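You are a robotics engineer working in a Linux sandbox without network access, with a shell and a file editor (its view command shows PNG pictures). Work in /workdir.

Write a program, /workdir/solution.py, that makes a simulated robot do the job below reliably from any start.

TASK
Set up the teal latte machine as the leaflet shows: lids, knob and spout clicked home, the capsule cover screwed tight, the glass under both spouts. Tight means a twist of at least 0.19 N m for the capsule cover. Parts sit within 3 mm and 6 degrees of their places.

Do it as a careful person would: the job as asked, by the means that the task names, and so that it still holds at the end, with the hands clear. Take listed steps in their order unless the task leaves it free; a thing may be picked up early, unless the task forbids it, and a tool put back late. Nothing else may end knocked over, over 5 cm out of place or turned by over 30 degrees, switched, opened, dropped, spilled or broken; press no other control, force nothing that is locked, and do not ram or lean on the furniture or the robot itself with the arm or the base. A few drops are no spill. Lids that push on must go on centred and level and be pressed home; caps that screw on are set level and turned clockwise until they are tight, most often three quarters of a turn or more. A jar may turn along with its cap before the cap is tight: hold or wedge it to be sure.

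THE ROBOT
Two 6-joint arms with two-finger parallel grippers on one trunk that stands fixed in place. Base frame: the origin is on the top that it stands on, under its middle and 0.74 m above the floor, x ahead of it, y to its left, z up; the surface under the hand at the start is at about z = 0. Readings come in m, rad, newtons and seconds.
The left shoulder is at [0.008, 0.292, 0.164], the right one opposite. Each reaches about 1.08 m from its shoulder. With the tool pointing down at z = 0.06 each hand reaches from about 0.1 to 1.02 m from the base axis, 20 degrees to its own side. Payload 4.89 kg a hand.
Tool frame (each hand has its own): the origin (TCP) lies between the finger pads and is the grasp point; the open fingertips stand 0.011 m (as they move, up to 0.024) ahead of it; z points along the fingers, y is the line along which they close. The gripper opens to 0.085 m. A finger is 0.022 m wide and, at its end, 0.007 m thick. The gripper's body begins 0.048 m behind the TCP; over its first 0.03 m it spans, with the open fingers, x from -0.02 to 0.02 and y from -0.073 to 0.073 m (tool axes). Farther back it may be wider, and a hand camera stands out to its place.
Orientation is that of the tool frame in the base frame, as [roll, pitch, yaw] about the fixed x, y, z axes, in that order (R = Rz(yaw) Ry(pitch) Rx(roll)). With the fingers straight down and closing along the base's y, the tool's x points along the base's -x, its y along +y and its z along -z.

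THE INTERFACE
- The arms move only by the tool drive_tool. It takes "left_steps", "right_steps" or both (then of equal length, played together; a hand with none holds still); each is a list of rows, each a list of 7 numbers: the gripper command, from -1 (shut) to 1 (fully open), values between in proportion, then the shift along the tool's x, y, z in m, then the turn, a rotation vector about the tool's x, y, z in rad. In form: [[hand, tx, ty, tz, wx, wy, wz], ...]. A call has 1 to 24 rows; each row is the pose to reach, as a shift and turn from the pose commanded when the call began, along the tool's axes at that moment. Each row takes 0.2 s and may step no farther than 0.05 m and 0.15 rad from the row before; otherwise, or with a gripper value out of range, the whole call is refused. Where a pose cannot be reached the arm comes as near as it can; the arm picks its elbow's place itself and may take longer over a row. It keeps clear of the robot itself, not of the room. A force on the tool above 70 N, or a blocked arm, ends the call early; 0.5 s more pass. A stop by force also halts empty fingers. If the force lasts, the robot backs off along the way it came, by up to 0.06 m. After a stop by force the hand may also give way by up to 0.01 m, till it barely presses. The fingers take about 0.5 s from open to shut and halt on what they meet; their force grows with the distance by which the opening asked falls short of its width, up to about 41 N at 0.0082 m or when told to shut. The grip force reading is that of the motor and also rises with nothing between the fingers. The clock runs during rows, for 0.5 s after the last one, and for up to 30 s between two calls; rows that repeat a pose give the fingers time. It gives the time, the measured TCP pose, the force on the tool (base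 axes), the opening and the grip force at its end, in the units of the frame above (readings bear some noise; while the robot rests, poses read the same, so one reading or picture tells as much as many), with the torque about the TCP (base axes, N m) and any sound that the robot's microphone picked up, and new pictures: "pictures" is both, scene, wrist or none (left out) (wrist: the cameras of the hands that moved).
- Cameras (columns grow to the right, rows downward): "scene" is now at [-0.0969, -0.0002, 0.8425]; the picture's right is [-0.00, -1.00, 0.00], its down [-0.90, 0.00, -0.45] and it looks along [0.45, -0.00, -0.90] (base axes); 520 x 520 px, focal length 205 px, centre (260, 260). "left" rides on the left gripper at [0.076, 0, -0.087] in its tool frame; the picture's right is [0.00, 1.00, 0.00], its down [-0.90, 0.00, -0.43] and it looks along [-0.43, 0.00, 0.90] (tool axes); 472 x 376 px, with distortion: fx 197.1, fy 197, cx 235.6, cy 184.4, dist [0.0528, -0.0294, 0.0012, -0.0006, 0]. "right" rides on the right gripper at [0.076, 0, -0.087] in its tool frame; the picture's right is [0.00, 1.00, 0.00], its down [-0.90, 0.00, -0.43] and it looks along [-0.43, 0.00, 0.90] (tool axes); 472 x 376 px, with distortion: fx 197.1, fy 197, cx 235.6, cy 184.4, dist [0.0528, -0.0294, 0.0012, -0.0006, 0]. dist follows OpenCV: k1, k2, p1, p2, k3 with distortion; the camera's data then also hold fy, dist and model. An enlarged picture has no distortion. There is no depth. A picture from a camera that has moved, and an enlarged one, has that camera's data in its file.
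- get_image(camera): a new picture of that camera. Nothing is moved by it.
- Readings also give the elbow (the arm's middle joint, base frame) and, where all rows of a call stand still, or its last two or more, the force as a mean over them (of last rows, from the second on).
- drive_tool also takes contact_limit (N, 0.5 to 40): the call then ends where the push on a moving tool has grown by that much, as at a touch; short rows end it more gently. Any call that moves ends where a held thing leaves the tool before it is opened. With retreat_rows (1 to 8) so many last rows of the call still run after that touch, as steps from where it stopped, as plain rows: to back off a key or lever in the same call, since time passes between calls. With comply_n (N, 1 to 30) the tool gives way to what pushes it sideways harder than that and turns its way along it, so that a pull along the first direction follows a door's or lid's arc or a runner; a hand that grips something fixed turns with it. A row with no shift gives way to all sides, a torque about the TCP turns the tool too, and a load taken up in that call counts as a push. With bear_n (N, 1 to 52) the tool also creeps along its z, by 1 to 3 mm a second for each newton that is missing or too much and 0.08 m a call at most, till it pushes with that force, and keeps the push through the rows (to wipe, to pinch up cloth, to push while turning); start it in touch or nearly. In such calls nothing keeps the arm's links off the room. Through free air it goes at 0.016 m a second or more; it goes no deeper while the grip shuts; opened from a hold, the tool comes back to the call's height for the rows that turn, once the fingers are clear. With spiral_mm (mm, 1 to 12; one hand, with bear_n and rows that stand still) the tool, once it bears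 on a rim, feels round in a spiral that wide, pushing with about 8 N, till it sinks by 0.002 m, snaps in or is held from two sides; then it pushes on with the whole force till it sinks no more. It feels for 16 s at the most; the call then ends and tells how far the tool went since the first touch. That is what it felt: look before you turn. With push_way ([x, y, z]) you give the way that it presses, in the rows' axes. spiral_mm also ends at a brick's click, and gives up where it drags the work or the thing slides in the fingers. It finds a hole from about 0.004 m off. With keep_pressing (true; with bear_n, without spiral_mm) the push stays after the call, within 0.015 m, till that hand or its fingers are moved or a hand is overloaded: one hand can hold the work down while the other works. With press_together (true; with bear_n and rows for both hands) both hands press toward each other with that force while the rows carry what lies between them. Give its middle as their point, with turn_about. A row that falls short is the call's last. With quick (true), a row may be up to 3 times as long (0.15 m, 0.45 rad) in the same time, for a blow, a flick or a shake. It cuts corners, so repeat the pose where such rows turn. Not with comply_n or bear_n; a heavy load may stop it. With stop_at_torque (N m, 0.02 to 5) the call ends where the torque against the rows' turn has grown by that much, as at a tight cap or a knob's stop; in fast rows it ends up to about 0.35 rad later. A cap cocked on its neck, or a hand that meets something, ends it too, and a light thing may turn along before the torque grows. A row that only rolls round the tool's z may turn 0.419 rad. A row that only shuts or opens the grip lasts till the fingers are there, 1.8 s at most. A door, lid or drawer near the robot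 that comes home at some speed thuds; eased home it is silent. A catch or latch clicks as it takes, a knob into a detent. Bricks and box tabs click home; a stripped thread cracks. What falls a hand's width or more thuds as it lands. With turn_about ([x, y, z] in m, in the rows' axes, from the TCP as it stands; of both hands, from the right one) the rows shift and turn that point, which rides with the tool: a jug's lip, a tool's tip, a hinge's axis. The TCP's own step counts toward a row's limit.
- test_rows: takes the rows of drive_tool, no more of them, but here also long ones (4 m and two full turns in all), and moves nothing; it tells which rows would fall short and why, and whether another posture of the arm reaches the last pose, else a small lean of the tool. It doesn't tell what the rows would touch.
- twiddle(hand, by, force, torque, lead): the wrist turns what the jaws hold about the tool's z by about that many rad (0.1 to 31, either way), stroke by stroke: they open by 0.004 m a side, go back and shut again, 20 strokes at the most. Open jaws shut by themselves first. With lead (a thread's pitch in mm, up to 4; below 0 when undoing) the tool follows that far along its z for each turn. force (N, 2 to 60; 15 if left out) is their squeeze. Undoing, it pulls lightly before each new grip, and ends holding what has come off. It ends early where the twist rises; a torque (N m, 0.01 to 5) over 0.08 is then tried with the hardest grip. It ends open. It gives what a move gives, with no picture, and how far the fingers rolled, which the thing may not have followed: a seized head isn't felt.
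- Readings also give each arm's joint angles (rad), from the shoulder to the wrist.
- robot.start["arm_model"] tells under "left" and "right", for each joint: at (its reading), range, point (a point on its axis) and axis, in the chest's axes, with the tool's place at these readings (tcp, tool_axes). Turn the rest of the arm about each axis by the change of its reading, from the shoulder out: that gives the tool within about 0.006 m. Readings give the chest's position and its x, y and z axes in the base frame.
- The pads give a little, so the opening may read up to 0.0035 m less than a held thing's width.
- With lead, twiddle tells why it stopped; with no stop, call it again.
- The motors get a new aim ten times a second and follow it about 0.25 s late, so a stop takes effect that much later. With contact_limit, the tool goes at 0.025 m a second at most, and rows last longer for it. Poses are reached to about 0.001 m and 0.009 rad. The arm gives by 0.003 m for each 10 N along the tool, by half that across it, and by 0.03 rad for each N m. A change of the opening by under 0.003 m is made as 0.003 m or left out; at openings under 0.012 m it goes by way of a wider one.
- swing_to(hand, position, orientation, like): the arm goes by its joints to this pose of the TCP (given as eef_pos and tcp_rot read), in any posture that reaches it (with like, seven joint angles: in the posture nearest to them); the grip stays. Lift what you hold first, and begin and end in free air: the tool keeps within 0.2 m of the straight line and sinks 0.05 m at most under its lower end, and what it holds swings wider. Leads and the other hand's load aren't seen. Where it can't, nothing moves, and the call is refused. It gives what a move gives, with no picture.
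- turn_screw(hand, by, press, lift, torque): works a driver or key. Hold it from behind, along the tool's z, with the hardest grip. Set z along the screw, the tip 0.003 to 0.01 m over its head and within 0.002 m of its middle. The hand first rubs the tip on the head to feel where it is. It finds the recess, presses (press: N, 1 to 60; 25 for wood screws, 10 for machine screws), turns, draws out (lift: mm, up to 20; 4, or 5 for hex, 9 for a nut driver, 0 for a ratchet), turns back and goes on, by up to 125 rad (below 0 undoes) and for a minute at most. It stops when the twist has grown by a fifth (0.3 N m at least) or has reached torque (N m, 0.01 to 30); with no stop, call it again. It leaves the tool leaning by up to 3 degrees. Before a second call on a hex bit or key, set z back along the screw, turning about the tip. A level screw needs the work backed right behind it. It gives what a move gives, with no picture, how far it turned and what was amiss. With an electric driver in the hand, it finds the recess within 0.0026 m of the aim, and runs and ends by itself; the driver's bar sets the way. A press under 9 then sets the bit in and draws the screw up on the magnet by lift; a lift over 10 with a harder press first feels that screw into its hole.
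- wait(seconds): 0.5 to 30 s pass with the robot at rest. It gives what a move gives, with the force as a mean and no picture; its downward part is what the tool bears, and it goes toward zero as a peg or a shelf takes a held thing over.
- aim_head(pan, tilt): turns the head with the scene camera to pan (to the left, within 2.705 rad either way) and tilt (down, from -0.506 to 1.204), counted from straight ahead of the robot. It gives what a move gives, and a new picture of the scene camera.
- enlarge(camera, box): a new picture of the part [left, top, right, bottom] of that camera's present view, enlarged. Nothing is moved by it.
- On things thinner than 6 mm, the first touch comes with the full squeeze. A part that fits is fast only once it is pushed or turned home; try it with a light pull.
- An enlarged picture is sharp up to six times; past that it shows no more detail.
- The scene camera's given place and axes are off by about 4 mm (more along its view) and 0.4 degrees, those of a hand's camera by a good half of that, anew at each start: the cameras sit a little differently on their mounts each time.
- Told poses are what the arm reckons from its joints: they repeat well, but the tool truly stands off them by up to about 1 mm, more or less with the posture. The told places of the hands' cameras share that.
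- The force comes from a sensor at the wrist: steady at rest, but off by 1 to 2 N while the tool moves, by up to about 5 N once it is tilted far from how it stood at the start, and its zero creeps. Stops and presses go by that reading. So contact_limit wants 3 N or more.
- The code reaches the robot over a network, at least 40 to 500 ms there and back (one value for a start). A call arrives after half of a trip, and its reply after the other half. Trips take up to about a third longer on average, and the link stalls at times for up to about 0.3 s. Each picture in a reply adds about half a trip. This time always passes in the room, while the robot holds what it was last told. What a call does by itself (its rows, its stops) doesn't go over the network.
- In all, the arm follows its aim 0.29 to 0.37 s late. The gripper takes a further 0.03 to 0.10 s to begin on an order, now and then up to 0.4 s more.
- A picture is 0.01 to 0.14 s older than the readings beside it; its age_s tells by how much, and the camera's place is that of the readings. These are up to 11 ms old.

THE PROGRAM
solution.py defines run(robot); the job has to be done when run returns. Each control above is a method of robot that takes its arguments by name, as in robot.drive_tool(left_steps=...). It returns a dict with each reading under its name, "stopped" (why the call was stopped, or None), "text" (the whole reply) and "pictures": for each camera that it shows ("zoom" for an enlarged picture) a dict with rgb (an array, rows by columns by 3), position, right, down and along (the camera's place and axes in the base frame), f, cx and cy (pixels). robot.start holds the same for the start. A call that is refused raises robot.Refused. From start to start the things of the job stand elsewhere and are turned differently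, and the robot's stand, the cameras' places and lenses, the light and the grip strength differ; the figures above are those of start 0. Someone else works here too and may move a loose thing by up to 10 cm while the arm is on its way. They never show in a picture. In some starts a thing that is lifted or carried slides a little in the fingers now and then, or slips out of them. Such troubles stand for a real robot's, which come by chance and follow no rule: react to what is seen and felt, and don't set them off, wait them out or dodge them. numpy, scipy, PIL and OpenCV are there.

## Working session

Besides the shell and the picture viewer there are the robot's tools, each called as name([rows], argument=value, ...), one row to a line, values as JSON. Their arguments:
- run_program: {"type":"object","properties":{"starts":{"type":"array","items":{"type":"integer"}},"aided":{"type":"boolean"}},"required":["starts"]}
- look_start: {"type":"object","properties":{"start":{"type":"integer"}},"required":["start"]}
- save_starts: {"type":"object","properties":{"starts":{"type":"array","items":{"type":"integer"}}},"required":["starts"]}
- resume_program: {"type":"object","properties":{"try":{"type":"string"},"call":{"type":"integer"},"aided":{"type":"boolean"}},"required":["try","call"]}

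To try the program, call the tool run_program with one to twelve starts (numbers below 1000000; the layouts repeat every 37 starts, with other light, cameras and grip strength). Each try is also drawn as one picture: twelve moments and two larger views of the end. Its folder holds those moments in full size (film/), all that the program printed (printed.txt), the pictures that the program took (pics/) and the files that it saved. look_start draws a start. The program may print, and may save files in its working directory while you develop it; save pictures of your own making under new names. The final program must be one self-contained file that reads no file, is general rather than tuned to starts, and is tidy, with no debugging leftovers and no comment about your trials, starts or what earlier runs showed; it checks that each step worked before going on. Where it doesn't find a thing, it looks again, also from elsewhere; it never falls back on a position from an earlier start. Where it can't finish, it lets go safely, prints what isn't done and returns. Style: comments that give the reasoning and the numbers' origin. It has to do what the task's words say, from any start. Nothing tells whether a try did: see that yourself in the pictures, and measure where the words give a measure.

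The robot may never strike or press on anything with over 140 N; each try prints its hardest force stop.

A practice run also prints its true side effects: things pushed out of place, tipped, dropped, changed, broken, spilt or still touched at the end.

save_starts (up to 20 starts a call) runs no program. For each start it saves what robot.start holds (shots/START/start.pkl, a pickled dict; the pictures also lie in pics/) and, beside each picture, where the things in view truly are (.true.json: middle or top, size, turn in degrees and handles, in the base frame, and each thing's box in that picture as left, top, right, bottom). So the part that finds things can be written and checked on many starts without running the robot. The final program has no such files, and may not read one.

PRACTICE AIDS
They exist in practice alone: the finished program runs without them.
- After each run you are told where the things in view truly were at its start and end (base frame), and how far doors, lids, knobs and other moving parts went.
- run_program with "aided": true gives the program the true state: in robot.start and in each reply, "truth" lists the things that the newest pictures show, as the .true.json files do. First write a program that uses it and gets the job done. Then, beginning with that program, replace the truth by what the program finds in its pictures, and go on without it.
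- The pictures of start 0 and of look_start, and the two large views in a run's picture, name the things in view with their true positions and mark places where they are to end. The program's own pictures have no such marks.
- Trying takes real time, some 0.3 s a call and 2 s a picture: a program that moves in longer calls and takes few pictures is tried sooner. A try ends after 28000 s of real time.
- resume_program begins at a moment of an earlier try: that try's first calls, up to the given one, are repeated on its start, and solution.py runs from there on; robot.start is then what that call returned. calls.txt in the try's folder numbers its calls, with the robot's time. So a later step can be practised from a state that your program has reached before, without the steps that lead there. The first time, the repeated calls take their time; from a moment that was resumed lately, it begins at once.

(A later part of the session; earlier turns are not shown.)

```bash
cd /workdir && ls -la . src dev tools && wc -l src/*.py dev/*.py tools/*.py
```

```text
.:
total 120
drwxr-xr-x  9 agent agent  4096 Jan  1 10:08 .
drwxr-xr-x 22 root  root   4096 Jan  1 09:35 ..
drwxr-xr-x  2 agent agent  4096 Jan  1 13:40 dev
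drwxr-xr-x  2 agent agent  4096 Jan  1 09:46 pics
drwxr-xr-x 26 agent agent  4096 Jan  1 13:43 runs
drwxr-xr-x 14 agent agent  4096 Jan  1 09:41 shots
-rw-r--r--  1 agent agent 78223 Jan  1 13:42 solution.py
drwxr-xr-x  2 agent agent  4096 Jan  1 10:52 src
drwxr-xr-x  3 agent agent  4096 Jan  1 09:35 start0
drwxr-xr-x  2 agent agent  4096 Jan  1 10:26 tools

dev:
total 140
drwxr-xr-x 2 agent agent 4096 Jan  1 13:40 .
drwxr-xr-x 9 agent agent 4096 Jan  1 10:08 ..
-rw-r--r-- 1 agent agent 2690 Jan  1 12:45 aided.py
-rw-r--r-- 1 agent agent 1233 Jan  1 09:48 e1.py
-rw-r--r-- 1 agent agent 3240 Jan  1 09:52 e2.py
-rw-r--r-- 1 agent agent 2483 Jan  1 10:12 e3.py
-rw-r--r-- 1 agent agent 1312 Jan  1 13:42 e4.py
-rw-r--r-- 1 agent agent 4710 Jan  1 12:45 log.py
-rw-r--r-- 1 agent agent 2911 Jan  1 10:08 m1.py
-rw-r--r-- 1 agent agent 2567 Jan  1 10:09 m2.py
-rw-r--r-- 1 agent agent 4090 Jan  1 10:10 m3.py
-rw-r--r-- 1 agent agent 1043 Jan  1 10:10 m4.py
-rw-r--r-- 1 agent agent 2190 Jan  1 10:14 m5.py
-rw-r--r-- 1 agent agent 1461 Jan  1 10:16 m6.py
-rw-r--r-- 1 agent agent  919 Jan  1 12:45 names.py
-rw-r--r-- 1 agent agent 2125 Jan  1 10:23 t1.py
-rw-r--r-- 1 agent agent 1332 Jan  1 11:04 t10.py
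-rw-r--r-- 1 agent agent 1356 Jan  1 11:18 t11.py
-rw-r--r-- 1 agent agent 1429 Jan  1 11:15 t12.py
-rw-r--r-- 1 agent agent 1063 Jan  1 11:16 t13.py
-rw-r--r-- 1 agent agent  738 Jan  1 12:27 t14.py
-rw-r--r-- 1 agent agent  855 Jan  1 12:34 t15.py
-rw-r--r-- 1 agent agent  830 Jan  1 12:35 t16.py
-rw-r--r-- 1 agent agent  752 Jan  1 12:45 t17.py
-rw-r--r-- 1 agent agent  682 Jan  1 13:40 t18.py
-rw-r--r-- 1 agent agent 1582 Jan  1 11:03 t2.py
-rw-r--r-- 1 agent agent  778 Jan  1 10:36 t3.py
-rw-r--r-- 1 agent agent  836 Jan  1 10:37 t4.py
-rw-r--r-- 1 agent agent 1765 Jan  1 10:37 t5.py
-rw-r--r-- 1 agent agent  436 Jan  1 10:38 t6.py
-rw-r--r-- 1 agent agent  528 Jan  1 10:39 t7.py
-rw-r--r-- 1 agent agent 2033 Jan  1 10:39 t8.py
-rw-r--r-- 1 agent agent  989 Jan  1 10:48 t9.py
-rw-r--r-- 1 agent agent 3222 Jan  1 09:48 xlib.py

src:
total 100
drwxr-xr-x 2 agent agent  4096 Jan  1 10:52 .
drwxr-xr-x 9 agent agent  4096 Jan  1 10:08 ..
-rw-r--r-- 1 agent agent  1744 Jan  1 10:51 a_geom.py
-rw-r--r-- 1 agent agent  6979 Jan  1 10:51 b_shape.py
-rw-r--r-- 1 agent agent 11407 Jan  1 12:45 c_kit.py
-rw-r--r-- 1 agent agent  8790 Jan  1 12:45 d_view.py
-rw-r--r-- 1 agent agent 12327 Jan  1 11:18 f_arm.py
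-rw-r--r-- 1 agent agent  8225 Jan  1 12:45 g_cell.py
-rw-r--r-- 1 agent agent 12030 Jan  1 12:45 h_plan.py
-rw-r--r-- 1 agent agent 14490 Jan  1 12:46 i_job.py

tools:
total 36
drwxr-xr-x 2 agent agent 4096 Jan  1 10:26 .
drwxr-xr-x 9 agent agent 4096 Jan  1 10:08 ..
-rw-r--r-- 1 agent agent  321 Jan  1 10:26 build.py
-rw-r--r-- 1 agent agent 1738 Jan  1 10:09 dims.py
-rw-r--r-- 1 agent agent 1803 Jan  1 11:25 dv.py
-rw-r--r-- 1 agent agent  257 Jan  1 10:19 layouts.py
-rw-r--r-- 1 agent agent  776 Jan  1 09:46 mont.py
-rw-r--r-- 1 agent agent  476 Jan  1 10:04 showlog.py
-rw-r--r-- 1 agent agent 2204 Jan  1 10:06 tri.py
    85 src/a_geom.py
   146 src/b_shape.py
   203 src/c_kit.py
   169 src/d_view.py
   224 src/f_arm.py
   174 src/g_cell.py
   225 src/h_plan.py
   288 src/i_job.py
    48 dev/aided.py
    24 dev/e1.py
    59 dev/e2.py
    36 dev/e3.py
    25 dev/e4.py
    67 dev/log.py
    63 dev/m1.py
    39 dev/m2.py
    28 dev/m3.py
    14 dev/m4.py
    23 dev/m5.py
    20 dev/m6.py
    14 dev/names.py
    29 dev/t1.py
    23 dev/t10.py
    24 dev/t11.py
    20 dev/t12.py
    13 dev/t13.py
    13 dev/t14.py
    15 dev/t15.py
    14 dev/t16.py
    14 dev/t17.py
    13 dev/t18.py
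    28 dev/t2.py
    10 dev/t3.py
    13 dev/t4.py
    24 dev/t5.py
     6 dev/t6.py
     9 dev/t7.py
    21 dev/t8.py
    14 dev/t9.py
    60 dev/xlib.py
     5 tools/build.py
    30 tools/dims.py
    34 tools/dv.py
     7 tools/layouts.py
    16 tools/mont.py
    10 tools/showlog.py
    28 tools/tri.py
  2467 total
```

```bash
cd /workdir && cat src/a_geom.py src/b_shape.py
```

```text
import copy
import functools
import itertools
import math
from collections import namedtuple

import cv2
import numpy as np
from scipy.spatial.transform import Rotation

MM = 1e-3
DEG = math.pi / 180
UP = np.array([0., 0., 1.])


# ------------------------------------------------------------------ poses
# A pose is a 4 x 4 matrix; lengths are in m, angles in rad.

def shift(x=0., y=0., z=0.):
    T = np.eye(4)
    T[:3, 3] = x, y, z
    return T


def turn(x=0., y=0., z=0.):
    """The pose that turns by this rotation vector."""
    T = np.eye(4)
    T[:3, :3] = cv2.Rodrigues(np.array([x, y, z], float))[0]
    return T


def nudge(v):
    """Shift v[:3] and rotation vector v[3:] as one pose."""
    return shift(*v[:3]) @ turn(*v[3:6])


def standing(x, y, yaw, z=0.):
    return shift(x, y, z) @ turn(z=yaw)


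def inv(T):
    U = np.eye(4)
    U[:3, :3] = T[:3, :3].T
    U[:3, 3] = -T[:3, :3].T @ T[:3, 3]
    return U


def apply(T, points):
    return np.asarray(points, float) @ T[:3, :3].T + T[:3, 3]


def raised(T, height):
    return shift(z=height) @ T


def between(A, B, share):
    """The pose this far along the straight way from A to B."""
    step = inv(A) @ B
    return A @ shift(*step[:3, 3] * share) @ turn(*rotvec(step) * share)


def rotvec(T):
    return Rotation.from_matrix(T[:3, :3]).as_rotvec()


def yaw_of(T):
    return math.atan2(T[1, 0], T[0, 0])


def lean_of(T):
    """Angle between a pose's z and the vertical."""
    return math.acos(min(1., max(-1., T[2, 2])))


def wrap(angle, period=2 * math.pi):
    return (angle + period / 2) % period - period / 2


def norm(v):
    return float(np.linalg.norm(v))


def unit(v):
    return v / np.maximum(np.linalg.norm(v, axis=-1, keepdims=True), 1e-12)


# ----------------------------------------------------------------- shapes

def rounded(a, b, r, facets):
    """Corners, anticlockwise, of a rectangle of half sizes a, b with corner radius r."""
    r = max(r, 1e-4)
    steps = np.linspace(0, 1, facets + 1) if facets else np.array([.5])
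    out = []
    for quarter, (sx, sy) in enumerate(((1, 1), (-1, 1), (-1, -1), (1, -1))):
        t = (quarter + steps) * math.pi / 2
        out.append(np.c_[sx * (a - r) + r * np.cos(t), sy * (b - r) + r * np.sin(t)])
    return np.vstack(out)


class Shape:
    """The edges of a thing as a camera sees them, the convex solids that hide edges, and the
    rounded blocks that the arms keep clear of.

    Sizes are given in mm. Each edge sample has a point, a tangent and the normals of
    the two faces that meet there. A crease shows if either face is turned to the
    camera; any other edge only where it is the outline. 'tone' tells, where it is
    known, whether the left of the tangent (seen from above) is the lighter side.
    """
    SPACING = 2.5

    def __init__(self, clear=False):
        self.clear = clear
        self.samples = np.zeros((0, 15))
        self.solids, self.blocks = [], []

    def _edges(self, starts, ends, normals_a, normals_b, crease, at, tone=0):
        rows = []
        for p, q, a, b, sharp in zip(starts, ends, normals_a, normals_b, crease):
            length = norm(q - p)
            if length < .2:
                continue
            count = max(1, round(length / self.SPACING))
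            turned = at[:3, :3] @ np.c_[(q - p) / length, a, b]
            for k in range(count):
                point = apply(at, (p + (q - p) * (k + .5) / count) * MM)
                rows.append([*point, *turned.T.ravel(), sharp, tone, min(1., length / self.SPACING)])
        if rows:
            self.samples = np.vstack([self.samples, rows])

    def body(self, a, b, r, levels, at=(0, 0), frame=None, edges='creases', hides=True):
        """A convex body: a rounded rectangle, drawn in by an inset at each level (z, inset).

        edges is 'creases', 'outline' (for a body whose corners are rounded off) or None.
        """
        at = (np.eye(4) if frame is None else frame) @ shift(at[0] * MM, at[1] * MM)
        low, high = levels[0][0], levels[-1][0]
        self.blocks.append((at @ shift(z=(low + high) / 2 * MM), np.array([a, b, (high - low) / 2, r]) * MM))
        facets = 10 if r == a == b else 3 if r else 0
        rings = [np.c_[rounded(a - d, b - d, r - d, facets), np.full(4 * facets + 4, z)]
                 for z, d in levels]
        if r == a == b:
            rings = [np.delete(ring, np.s_[facets::facets + 1], 0) for ring in rings]
        side = unit(np.roll(rings[0], -1, 0) - rings[0])
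        up = np.tile(UP, (len(side), 1))
        faces = [-up] + [unit(np.cross(side, hi - lo)) for lo, hi in zip(rings, rings[1:])] + [up]
        planes = np.vstack([np.c_[n, -(n * ring).sum(1) * MM] for n, ring in zip(faces[1:-1], rings)]
                           + [[0, 0, -1, low * MM], [0, 0, 1, -high * MM]])
        if hides and not self.clear:
            middle, size = self.blocks[-1]
            self.solids.append((planes @ inv(at), middle[:3, 3], norm(size[:3])))
        if not edges:
            return self
        limit = math.cos(50 * DEG) if edges == 'creases' else -1
        for ring, below, above in zip(rings, faces, faces[1:]):
            self._edges(ring, np.roll(ring, -1, 0), below, above, (below * above).sum(1) < limit, at)
        for lo, hi, face in zip(rings, rings[1:], faces[1:]):
            before = np.roll(face, 1, 0)
            self._edges(lo, hi, before, face, (before * face).sum(1) < limit, at)
        return self

    def box(self, a, b, z0, z1, at=(0, 0), **more):
        return self.body(a, b, 0, [(z0, 0), (z1, 0)], at, **more)

    def drum(self, r, levels, at=(0, 0), **more):
        return self.body(r, r, r, levels, at, **more)

    def mark(self, a, b, r, z, at=(0, 0), tone=0):
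        """A closed line on a face that looks up; tone +1 if it is lighter inside, -1 if darker."""
        ring = rounded(a, b, r, 10 if r == a == b else 3 if r else 0)
        return self.line(np.vstack([ring, ring[:1]]) + at, z, tone)

    def ring(self, r, z, at=(0, 0), tone=0):
        return self.mark(r, r, r, z, at, tone)

    def line(self, corners, z, tone=0):
        points = np.c_[corners, np.full(len(corners), z)].astype(float)
        up = np.tile(UP, (len(points) - 1, 1))
        self._edges(points[:-1], points[1:], up, up, np.ones(len(up)), np.eye(4), tone)
        return self

    def shown(self, eye):
        """Which samples show from this point of the shape's own frame."""
        s = self.samples
        sight = eye - s[:, :3]
        a, b = (s[:, 6:9] * sight).sum(1) > 0, (s[:, 9:12] * sight).sum(1) > 0
        mask = np.where(s[:, 12] > 0, a | b | self.clear, a != b)
        mask[mask] = ~self.hides(s[mask, :3], eye, -.3 * MM)
        return mask

    def hides(self, points, eye, grow):
        """Which points lie behind the solids, when these are grown by so much."""
        hidden = np.zeros(len(points), bool)
        rays = unit(points - eye)
        for planes, middle, radius in self.solids:
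            offset = middle - eye
            near = ~hidden & (offset @ offset - (rays @ offset) ** 2 < (radius + 2 * MM) ** 2)
            if not near.any():
                continue
            start = points[near] @ planes[:, :3].T + (planes[:, 3] - grow)
            end = planes[:, :3] @ eye + planes[:, 3] - grow
            with np.errstate(divide='ignore', invalid='ignore'):
                t = start / (start - end)
            enter = np.where(start > 0, np.where(end < 0, t, 2.), 0.).max(1)
            leave = np.where((end > 0) & (start <= 0), t, 1.).min(1)
            hidden[near] = enter < leave
        return hidden

    def rod(self, r, start, end, **more):
        """A round rod between two points."""
        way = np.subtract(end, start, dtype=float)
        axis = unit(np.cross(UP, way)) * math.acos(way[2] / norm(way))
        frame = shift(*np.multiply(start, MM)) @ turn(*axis)
        return self.drum(r, [(0, 0), (norm(way), 0)], frame=frame, **more)

    def near(self, middle, radius, height):
        """The same solids with only the edges within an upright cylinder round this point."""
        offset = self.samples[:, :3] - middle
        out = copy.copy(self)
        out.samples = self.samples[(np.hypot(*offset[:, :2].T) < radius) & (np.abs(offset[:, 2]) < height)]
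        return out

    def hull(self):
        """At most 80 points, spread evenly over the edges."""
        points = self.samples[:, :3]
        chosen, gaps = [], np.full(len(points), np.inf)
        while len(chosen) < 80 and gaps.max() > 3 * MM:
            chosen.append(points[gaps.argmax()])
            gaps = np.minimum(gaps, np.linalg.norm(points - chosen[-1], axis=1))
        return np.array(chosen)
```

```bash
cd /workdir && cat src/c_kit.py
```

```text
# ------------------------------------------------------------- the gripper
# Sizes in mm and tool axes, measured in pictures that one hand took of the other.

def fingertip(width):
    """How far the fingertips stand ahead of the TCP: they swing on links of 57 mm."""
    return .0245 - .0572 + math.sqrt(.0572 ** 2 - (width / 2 - .005) ** 2)


def finger_joints(width):
    """Half the opening, the fingertip's z, and the (y, z) of the joints of a finger's links."""
    half, tip = width / 2 / MM, fingertip(width) / MM
    knuckle = np.array([57, -64]) + np.array([7, -25]) * width / .085
    return half, tip, np.array([(13, -80), (half + 8, tip - 43), (half + 26, tip - 51), knuckle, (35, -90)])


@functools.lru_cache
def hand_shape(width):
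    """What the hand hides from its own camera."""
    half, tip, joints = finger_joints(width)
    shape = Shape().body(18, 34, 12, [(-100, 0), (-50, 4)], edges=None)
    for side in (-1, 1):
        shape.box(10.5, 3.3, tip - 38, tip - 1, (0, side * (half + 4)), edges=None)
        shape.box(8, 3, tip - 40, tip - 6, (0, side * (half + 10)), edges=None)
        for (a, b), depth in zip(zip(joints, joints[1:]), (18, 13, 13, 13)):
            y, z = b - a
            frame = shift(0, side * a[0] * MM, a[1] * MM) @ turn(x=math.atan2(-side * y, z))
            shape.box(depth, 6, -3, math.hypot(y, z) + 3, frame=frame, edges=None)
    return shape


@functools.lru_cache
def hand_balls(width):
    """Balls (x, y, z, radius in m) that fill the hand: those of the fingers, and the rest."""
    half, tip, joints = finger_joints(width)
    fingers = [(x, half + 3.5, tip - z, 3.5) for x in (-7.5, 0, 7.5) for z in (3.5, 11, 21, 33)]
    fingers += [(x, half + 8, tip - z, 5) for x in (-3, 3) for z in (11, 21, 33)]
    body = [(x, *(a + (b - a) * share), 8) for (a, b), depth in zip(zip(joints, joints[1:]), (12, 7, 7, 7))
            for x in (-depth, depth) for share in (.5, 1)]
    body += [(0, 9, -64, 17), (0, 25, -84, 19)]
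    fingers, body = (np.vstack([side, np.multiply(side, (1, -1, 1, 1))]) for side in (fingers, body))
    body = np.vstack([body, [(0, 0, -z, 40) for z in (115, 140, 170, 200)],
                      [(-42, 0, -95, 18), (-42, 0, -112, 18), (82, 0, -99, 21), (54, 0, -108, 12)]])
    return fingers * MM, body * MM


Grip = namedtuple('Grip', 'tool width tilt cost')


def tool_at(point, yaw, tilt, width):
    """The tool with its fingertips' middle at this point.

    With yaw and tilt 0 the fingers point down and close along y, with the camera towards -x;
    a tilt leans the hand towards its camera's side.
    """
    return shift(*point) @ turn(z=yaw) @ turn(y=math.pi - tilt) @ shift(z=-fingertip(width))


def grips(width, low, yaws=(0,), tilts=(0, 15, -15, 30, -30, 45, -45), ahead=(0,), best_tilt=0, cost=0):
    """Ways to hold a part where it is this wide, with no fingertip lower than 'low' (mm).

    Yaws and tilts are in degrees; 'ahead' moves the fingertips along the pads' width.
    """
    out = []
    for yaw, tilt, step in itertools.product(yaws, tilts, ahead):
        # The lower corner of a tilted pad, which is 22 mm wide, sets the height.
        point = apply(turn(z=yaw * DEG), [step * MM, 0, (low + 11 * abs(math.sin(tilt * DEG))) * MM])
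        out.append(Grip(tool_at(point, yaw * DEG, tilt * DEG, width * MM), width * MM, abs(tilt),
                        cost + abs(tilt - best_tilt) / 15))
    return out


# ----------------------------------------------------- the machine's parts
# All sizes (mm) were measured in the hand cameras' pictures. A thing's frame stands under
# its middle; the machine's x runs to its right and its y to its back.

class Thing:
    """period: the turn after which it looks the same (0: round). colours: what it looks like."""

    def __init__(self, name, shape, period=2 * math.pi, colours=()):
        self.name, self.shape, self.period, self.colours = name, shape, period, colours
        self.height = shape.samples[:, 2].max(initial=0)
        self.radius = np.hypot(*shape.samples[:, :2].T).max(initial=0)


class Part(Thing):
    """A thing that has a seat on a host.

    depth: how far (mm) it sinks between first entering the seat and being home. catch: the last
    stretch of that, which takes a push or a thread. socket: the radius of the seat's mouth.
    """

    def __init__(self, name, shape, period, colours, grips, host, seat, depth, socket, catch=0, round_=False):
        super().__init__(name, shape, period, colours)
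        self.grips, self.host = grips, host
        self.seat, self.depth, self.catch = shift(*np.multiply(seat, MM)), depth * MM, catch * MM
        self.socket = host.shape.near(apply(self.seat, (0, 0, self.depth)), (socket + 3) * MM, 9 * MM)
        # The turns that make no difference to a grip or to the seat.
        self.turns = [turn(z=a) for a in np.arange(0, 6.28, 15 * DEG if round_ or not period else period)]


def machine_shape():
    shape = Shape()
    for half, middle in ((58.5, -84.5), (55.5, 87.5)):
        shape.box(half, 85, 3, 28, (middle, 0), hides=False)
    shape.box(29, 47, 3, 28, (3, 38), edges=None, hides=False).line([(-26, -9), (32, -9)], 28)
    shape.mark(38.7, 28.2, 0, 28, (95, -45)).mark(43.7, 28.2, 0, 28, (-91, 20)).ring(8, 13, (-91, 20), 1)
    shape.body(41.5, 41.5, 5, [(28, 0), (172, 0), (174, .8), (175, 2.5)], (3, 38), edges='outline')
    shape.body(34, 21, 3, [(138, 0), (172, 0), (173.5, .6), (174.5, 2)], (3, -23.5), edges='outline')
    shape.drum(7, [(127, 3), (138, 0)], (3, -35), edges=None)
    shape.drum(22.5, [(175, 0), (183, 0)], (3, 25.2), edges=None, hides=False)
    shape.ring(22.5, 183, (3, 25.2), 1).ring(20.5, 183, (3, 25.2), -1)
    for i, j in itertools.product(range(-2, 3), repeat=2):
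        shape.mark(1.3, 1.3, 0, 175, (3 + 4.7 * i, 25.2 + 4.7 * j), -1)
    return shape


def grid_shape():
    shape = Shape().box(28, 37, 6, 14).box(24.5, 33.5, 0, 6, edges=None)
    for slot in range(6):
        shape.mark(19.3, 2, 0, 14, (0, (slot - 2.5) * 9.5))
    return shape


def vessel_shape(half, height):
    """A clear box with walls of 2.5 mm, whose rim is lighter than its surroundings."""
    shape = Shape(clear=True).body(half, 27, 4, [(0, 0), (height, 0)], edges='outline')
    return shape.mark(half, 27, 4, height, tone=1).mark(half - 2.5, 24.5, 2, height, tone=-1)


def frothing_lid_shape():
    shape = Shape().box(38, 27.5, 6, 30).box(34.3, 23.6, 0, 6, edges=None)
    for hole in ((-26, -13), (14, 4)):
        shape.ring(8.3, 30, hole, -1).ring(6, 30, hole, 1).ring(4.8, 30, hole, -1)
    return shape


MACHINE = Thing('machine', machine_shape(), colours=('teal', 'copper'))
TRAY = Part('drip tray',
            Shape().body(28, 37, 4, [(0, 2), (2, 0), (23, 0), (24, 1)], edges='outline').mark(25.3, 34.1, 2, 24),
            math.pi, ('dark',),
            grips(56, 6, (90,), (12, 20, 28, 0), (-30,), 12) + grips(56, 6, (90,), (-24, -32), (30,), -24, 1.5)
            + grips(56, 6, (90,), cost=2) + grips(74, 6, cost=2),
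            MACHINE, (3, -45, 8), 20, 50)
GRID = Part('drip grid', grid_shape(), math.pi, ('dark', 'pale'),
            grips(56, 7, (90,), (12, 18, 26, 34), (-24, -14), 18) + grips(56, 7, (90,), (-34, -42), (24, 14), -34, 1.5)
            + grips(56, 7, (90,), (0,), cost=2) + grips(74, 7, cost=2),
            TRAY, (0, 0, 18), 6, 47)
TANK = Part('water tank', vessel_shape(42.5, 140), math.pi, ('clear',),
            grips(54, 108), MACHINE, (-91, 20, 13), 15, 52)
TANK_LID = Part('tank lid',
                Shape().body(43, 27.5, 2, [(6, 1), (7, 0), (11, 0), (12, 1)], edges='outline')
                .body(21.5, 6, 2.5, [(12, 0), (24.5, 0), (26, 1.5)], edges='outline')
                .box(39.3, 23.7, 0, 6, edges=None),
                math.pi, ('dark',), grips(12, 13.5) + grips(43, 13.5, (90,), cost=1.5), TANK, (0, 0, 134), 6, 50, catch=2)
CAPSULE = Part('capsule',
               Shape().drum(18.5, [(0, 0), (1, 0)], edges='outline')
               .drum(14.7, [(1, 0), (23.5, 2.7), (26, 4.4)], edges='outline').ring(10.3, 26),
               0, ('purple',), grips(26.5, 10), MACHINE, (3, 25.2, 175), 8, 23)
COVER = Part('capsule cover',
             Shape().drum(27.5, [(0, 0), (32, 0), (34, 2.1)], edges='outline').ring(25.4, 34)
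             .body(21.2, 5, 2, [(34, 0), (45, 0), (46, 1)], edges='outline'),
             math.pi, ('dark',), grips(55, 12, tilts=(0, 20, -20)), MACHINE, (3, 25.2, 175), 8, 23, catch=3.3,
             round_=True)
CONTAINER = Part('milk container', vessel_shape(37.5, 95), math.pi, ('clear',),
                 grips(54, 63) + grips(75, 63, (90,), cost=2), MACHINE, (95, -45, 13), 15, 48)
FROTHING_LID = Part('frothing lid', frothing_lid_shape(), 2 * math.pi, ('pale',),
                    grips(55, 9, (0, 180)) + grips(76, 9, (90, 270), cost=2), CONTAINER, (0, 0, 89), 6, 46, catch=2)
TUBE = Part('suction tube',
            Shape().drum(4, [(0, 0), (111, 0)], edges='outline').drum(8, [(111, 0), (125, 0)]).ring(2, 125, tone=-1),
            0, ('pale',), grips(16, 112.5), FROTHING_LID, (14, 4, -81), 111, 8)
KNOB = Part('froth knob', Shape().drum(14, [(0, 0), (20, 0), (22, 2)], edges='outline').ring(12, 22),
            0, ('copper',), grips(28, 4), TUBE, (0, 0, 111), 14, 8, catch=2)
SPOUT = Part('milk spout',
             Shape().drum(4.3, [(0, 0), (12, 0)], edges='outline')
             .drum(8, [(12, 0), (28.5, 0), (30, 1.5)], edges='outline').ring(6.5, 30)
             .rod(4, (0, 0, 20.5), (-45, 0, 17), edges='outline').rod(4, (-45, 0, 17), (-52.5, 0, 4), edges='outline'),
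             2 * math.pi, ('dark',), grips(16, 14.5, (0, 180)), FROTHING_LID, (-26, -13, 18), 12, 8, catch=2)
GLASS = Part('glass',
             Shape(clear=True).drum(27.5, [(0, 5.2), (76, 0)], edges='outline')
             .ring(27.5, 76, tone=1).ring(24.4, 76, tone=-1),
             0, ('clear',), grips(52.5, 42, (0,), (-70, -60, -52, -45, -38, 45, 55, 0), best_tilt=-60),
             GRID, (0, -1, 14), 0, 47)
# The leaflet's order.
PARTS = [TRAY, GRID, TANK, TANK_LID, CAPSULE, COVER, CONTAINER, FROTHING_LID, TUBE, KNOB, SPOUT, GLASS]

# The tube and the spout are stuck in a wooden block, at these places; the spout sags in its hole.
BLOCK = Thing('drying block', Shape().box(40, 20, 0, 36, (22.5, 0)).box(22.5, 20, 0, 26, (-40, 0)), colours=('wood',))
IN_BLOCK = {TUBE: shift(.0465, 0, .006), SPOUT: shift(-.0023, 0, .024) @ turn(y=-3 * DEG)}

# The leaflet (A3) leans back by 28 degrees on a riser. Its stand also tells where the
# bench's walls are, and from where on the bench belongs to the neighbouring job.
LEAFLET = Thing('leaflet', Shape().box(210, 1, 0, 301, frame=shift(0, -.0925, .1) @ turn(x=-28.3 * DEG))
                .box(220, 103, 0, 100, (0, -3), edges=None), colours=('pale',))
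ROOM = Thing('room', Shape().box(100, 900, 0, 1500, (-710, 0), edges=None).box(1500, 100, 0, 1500, (0, 195), edges=None)
             .box(300, 60, 0, 75, (740, -200), edges=None).box(300, 120, 0, 380, (880, 0), edges=None)
             .box(200, 400, 0, 200, (990, -300), edges=None))

# In the base frame: the bench's top, and the mast of the scene camera.
BENCH = Thing('bench', Shape().box(2000, 2000, -100, 0, edges=None))
MAST = Thing('mast', Shape().drum(58, [(0, 0), (42, 0)], edges=None).box(98, 31, 0, 118, (-15, 0), edges=None)
             .rod(30, (-8, 0, 100), (-100, 0, 500), edges=None).rod(45, (-100, 0, 500), (-130, 0, 900), edges=None))
```

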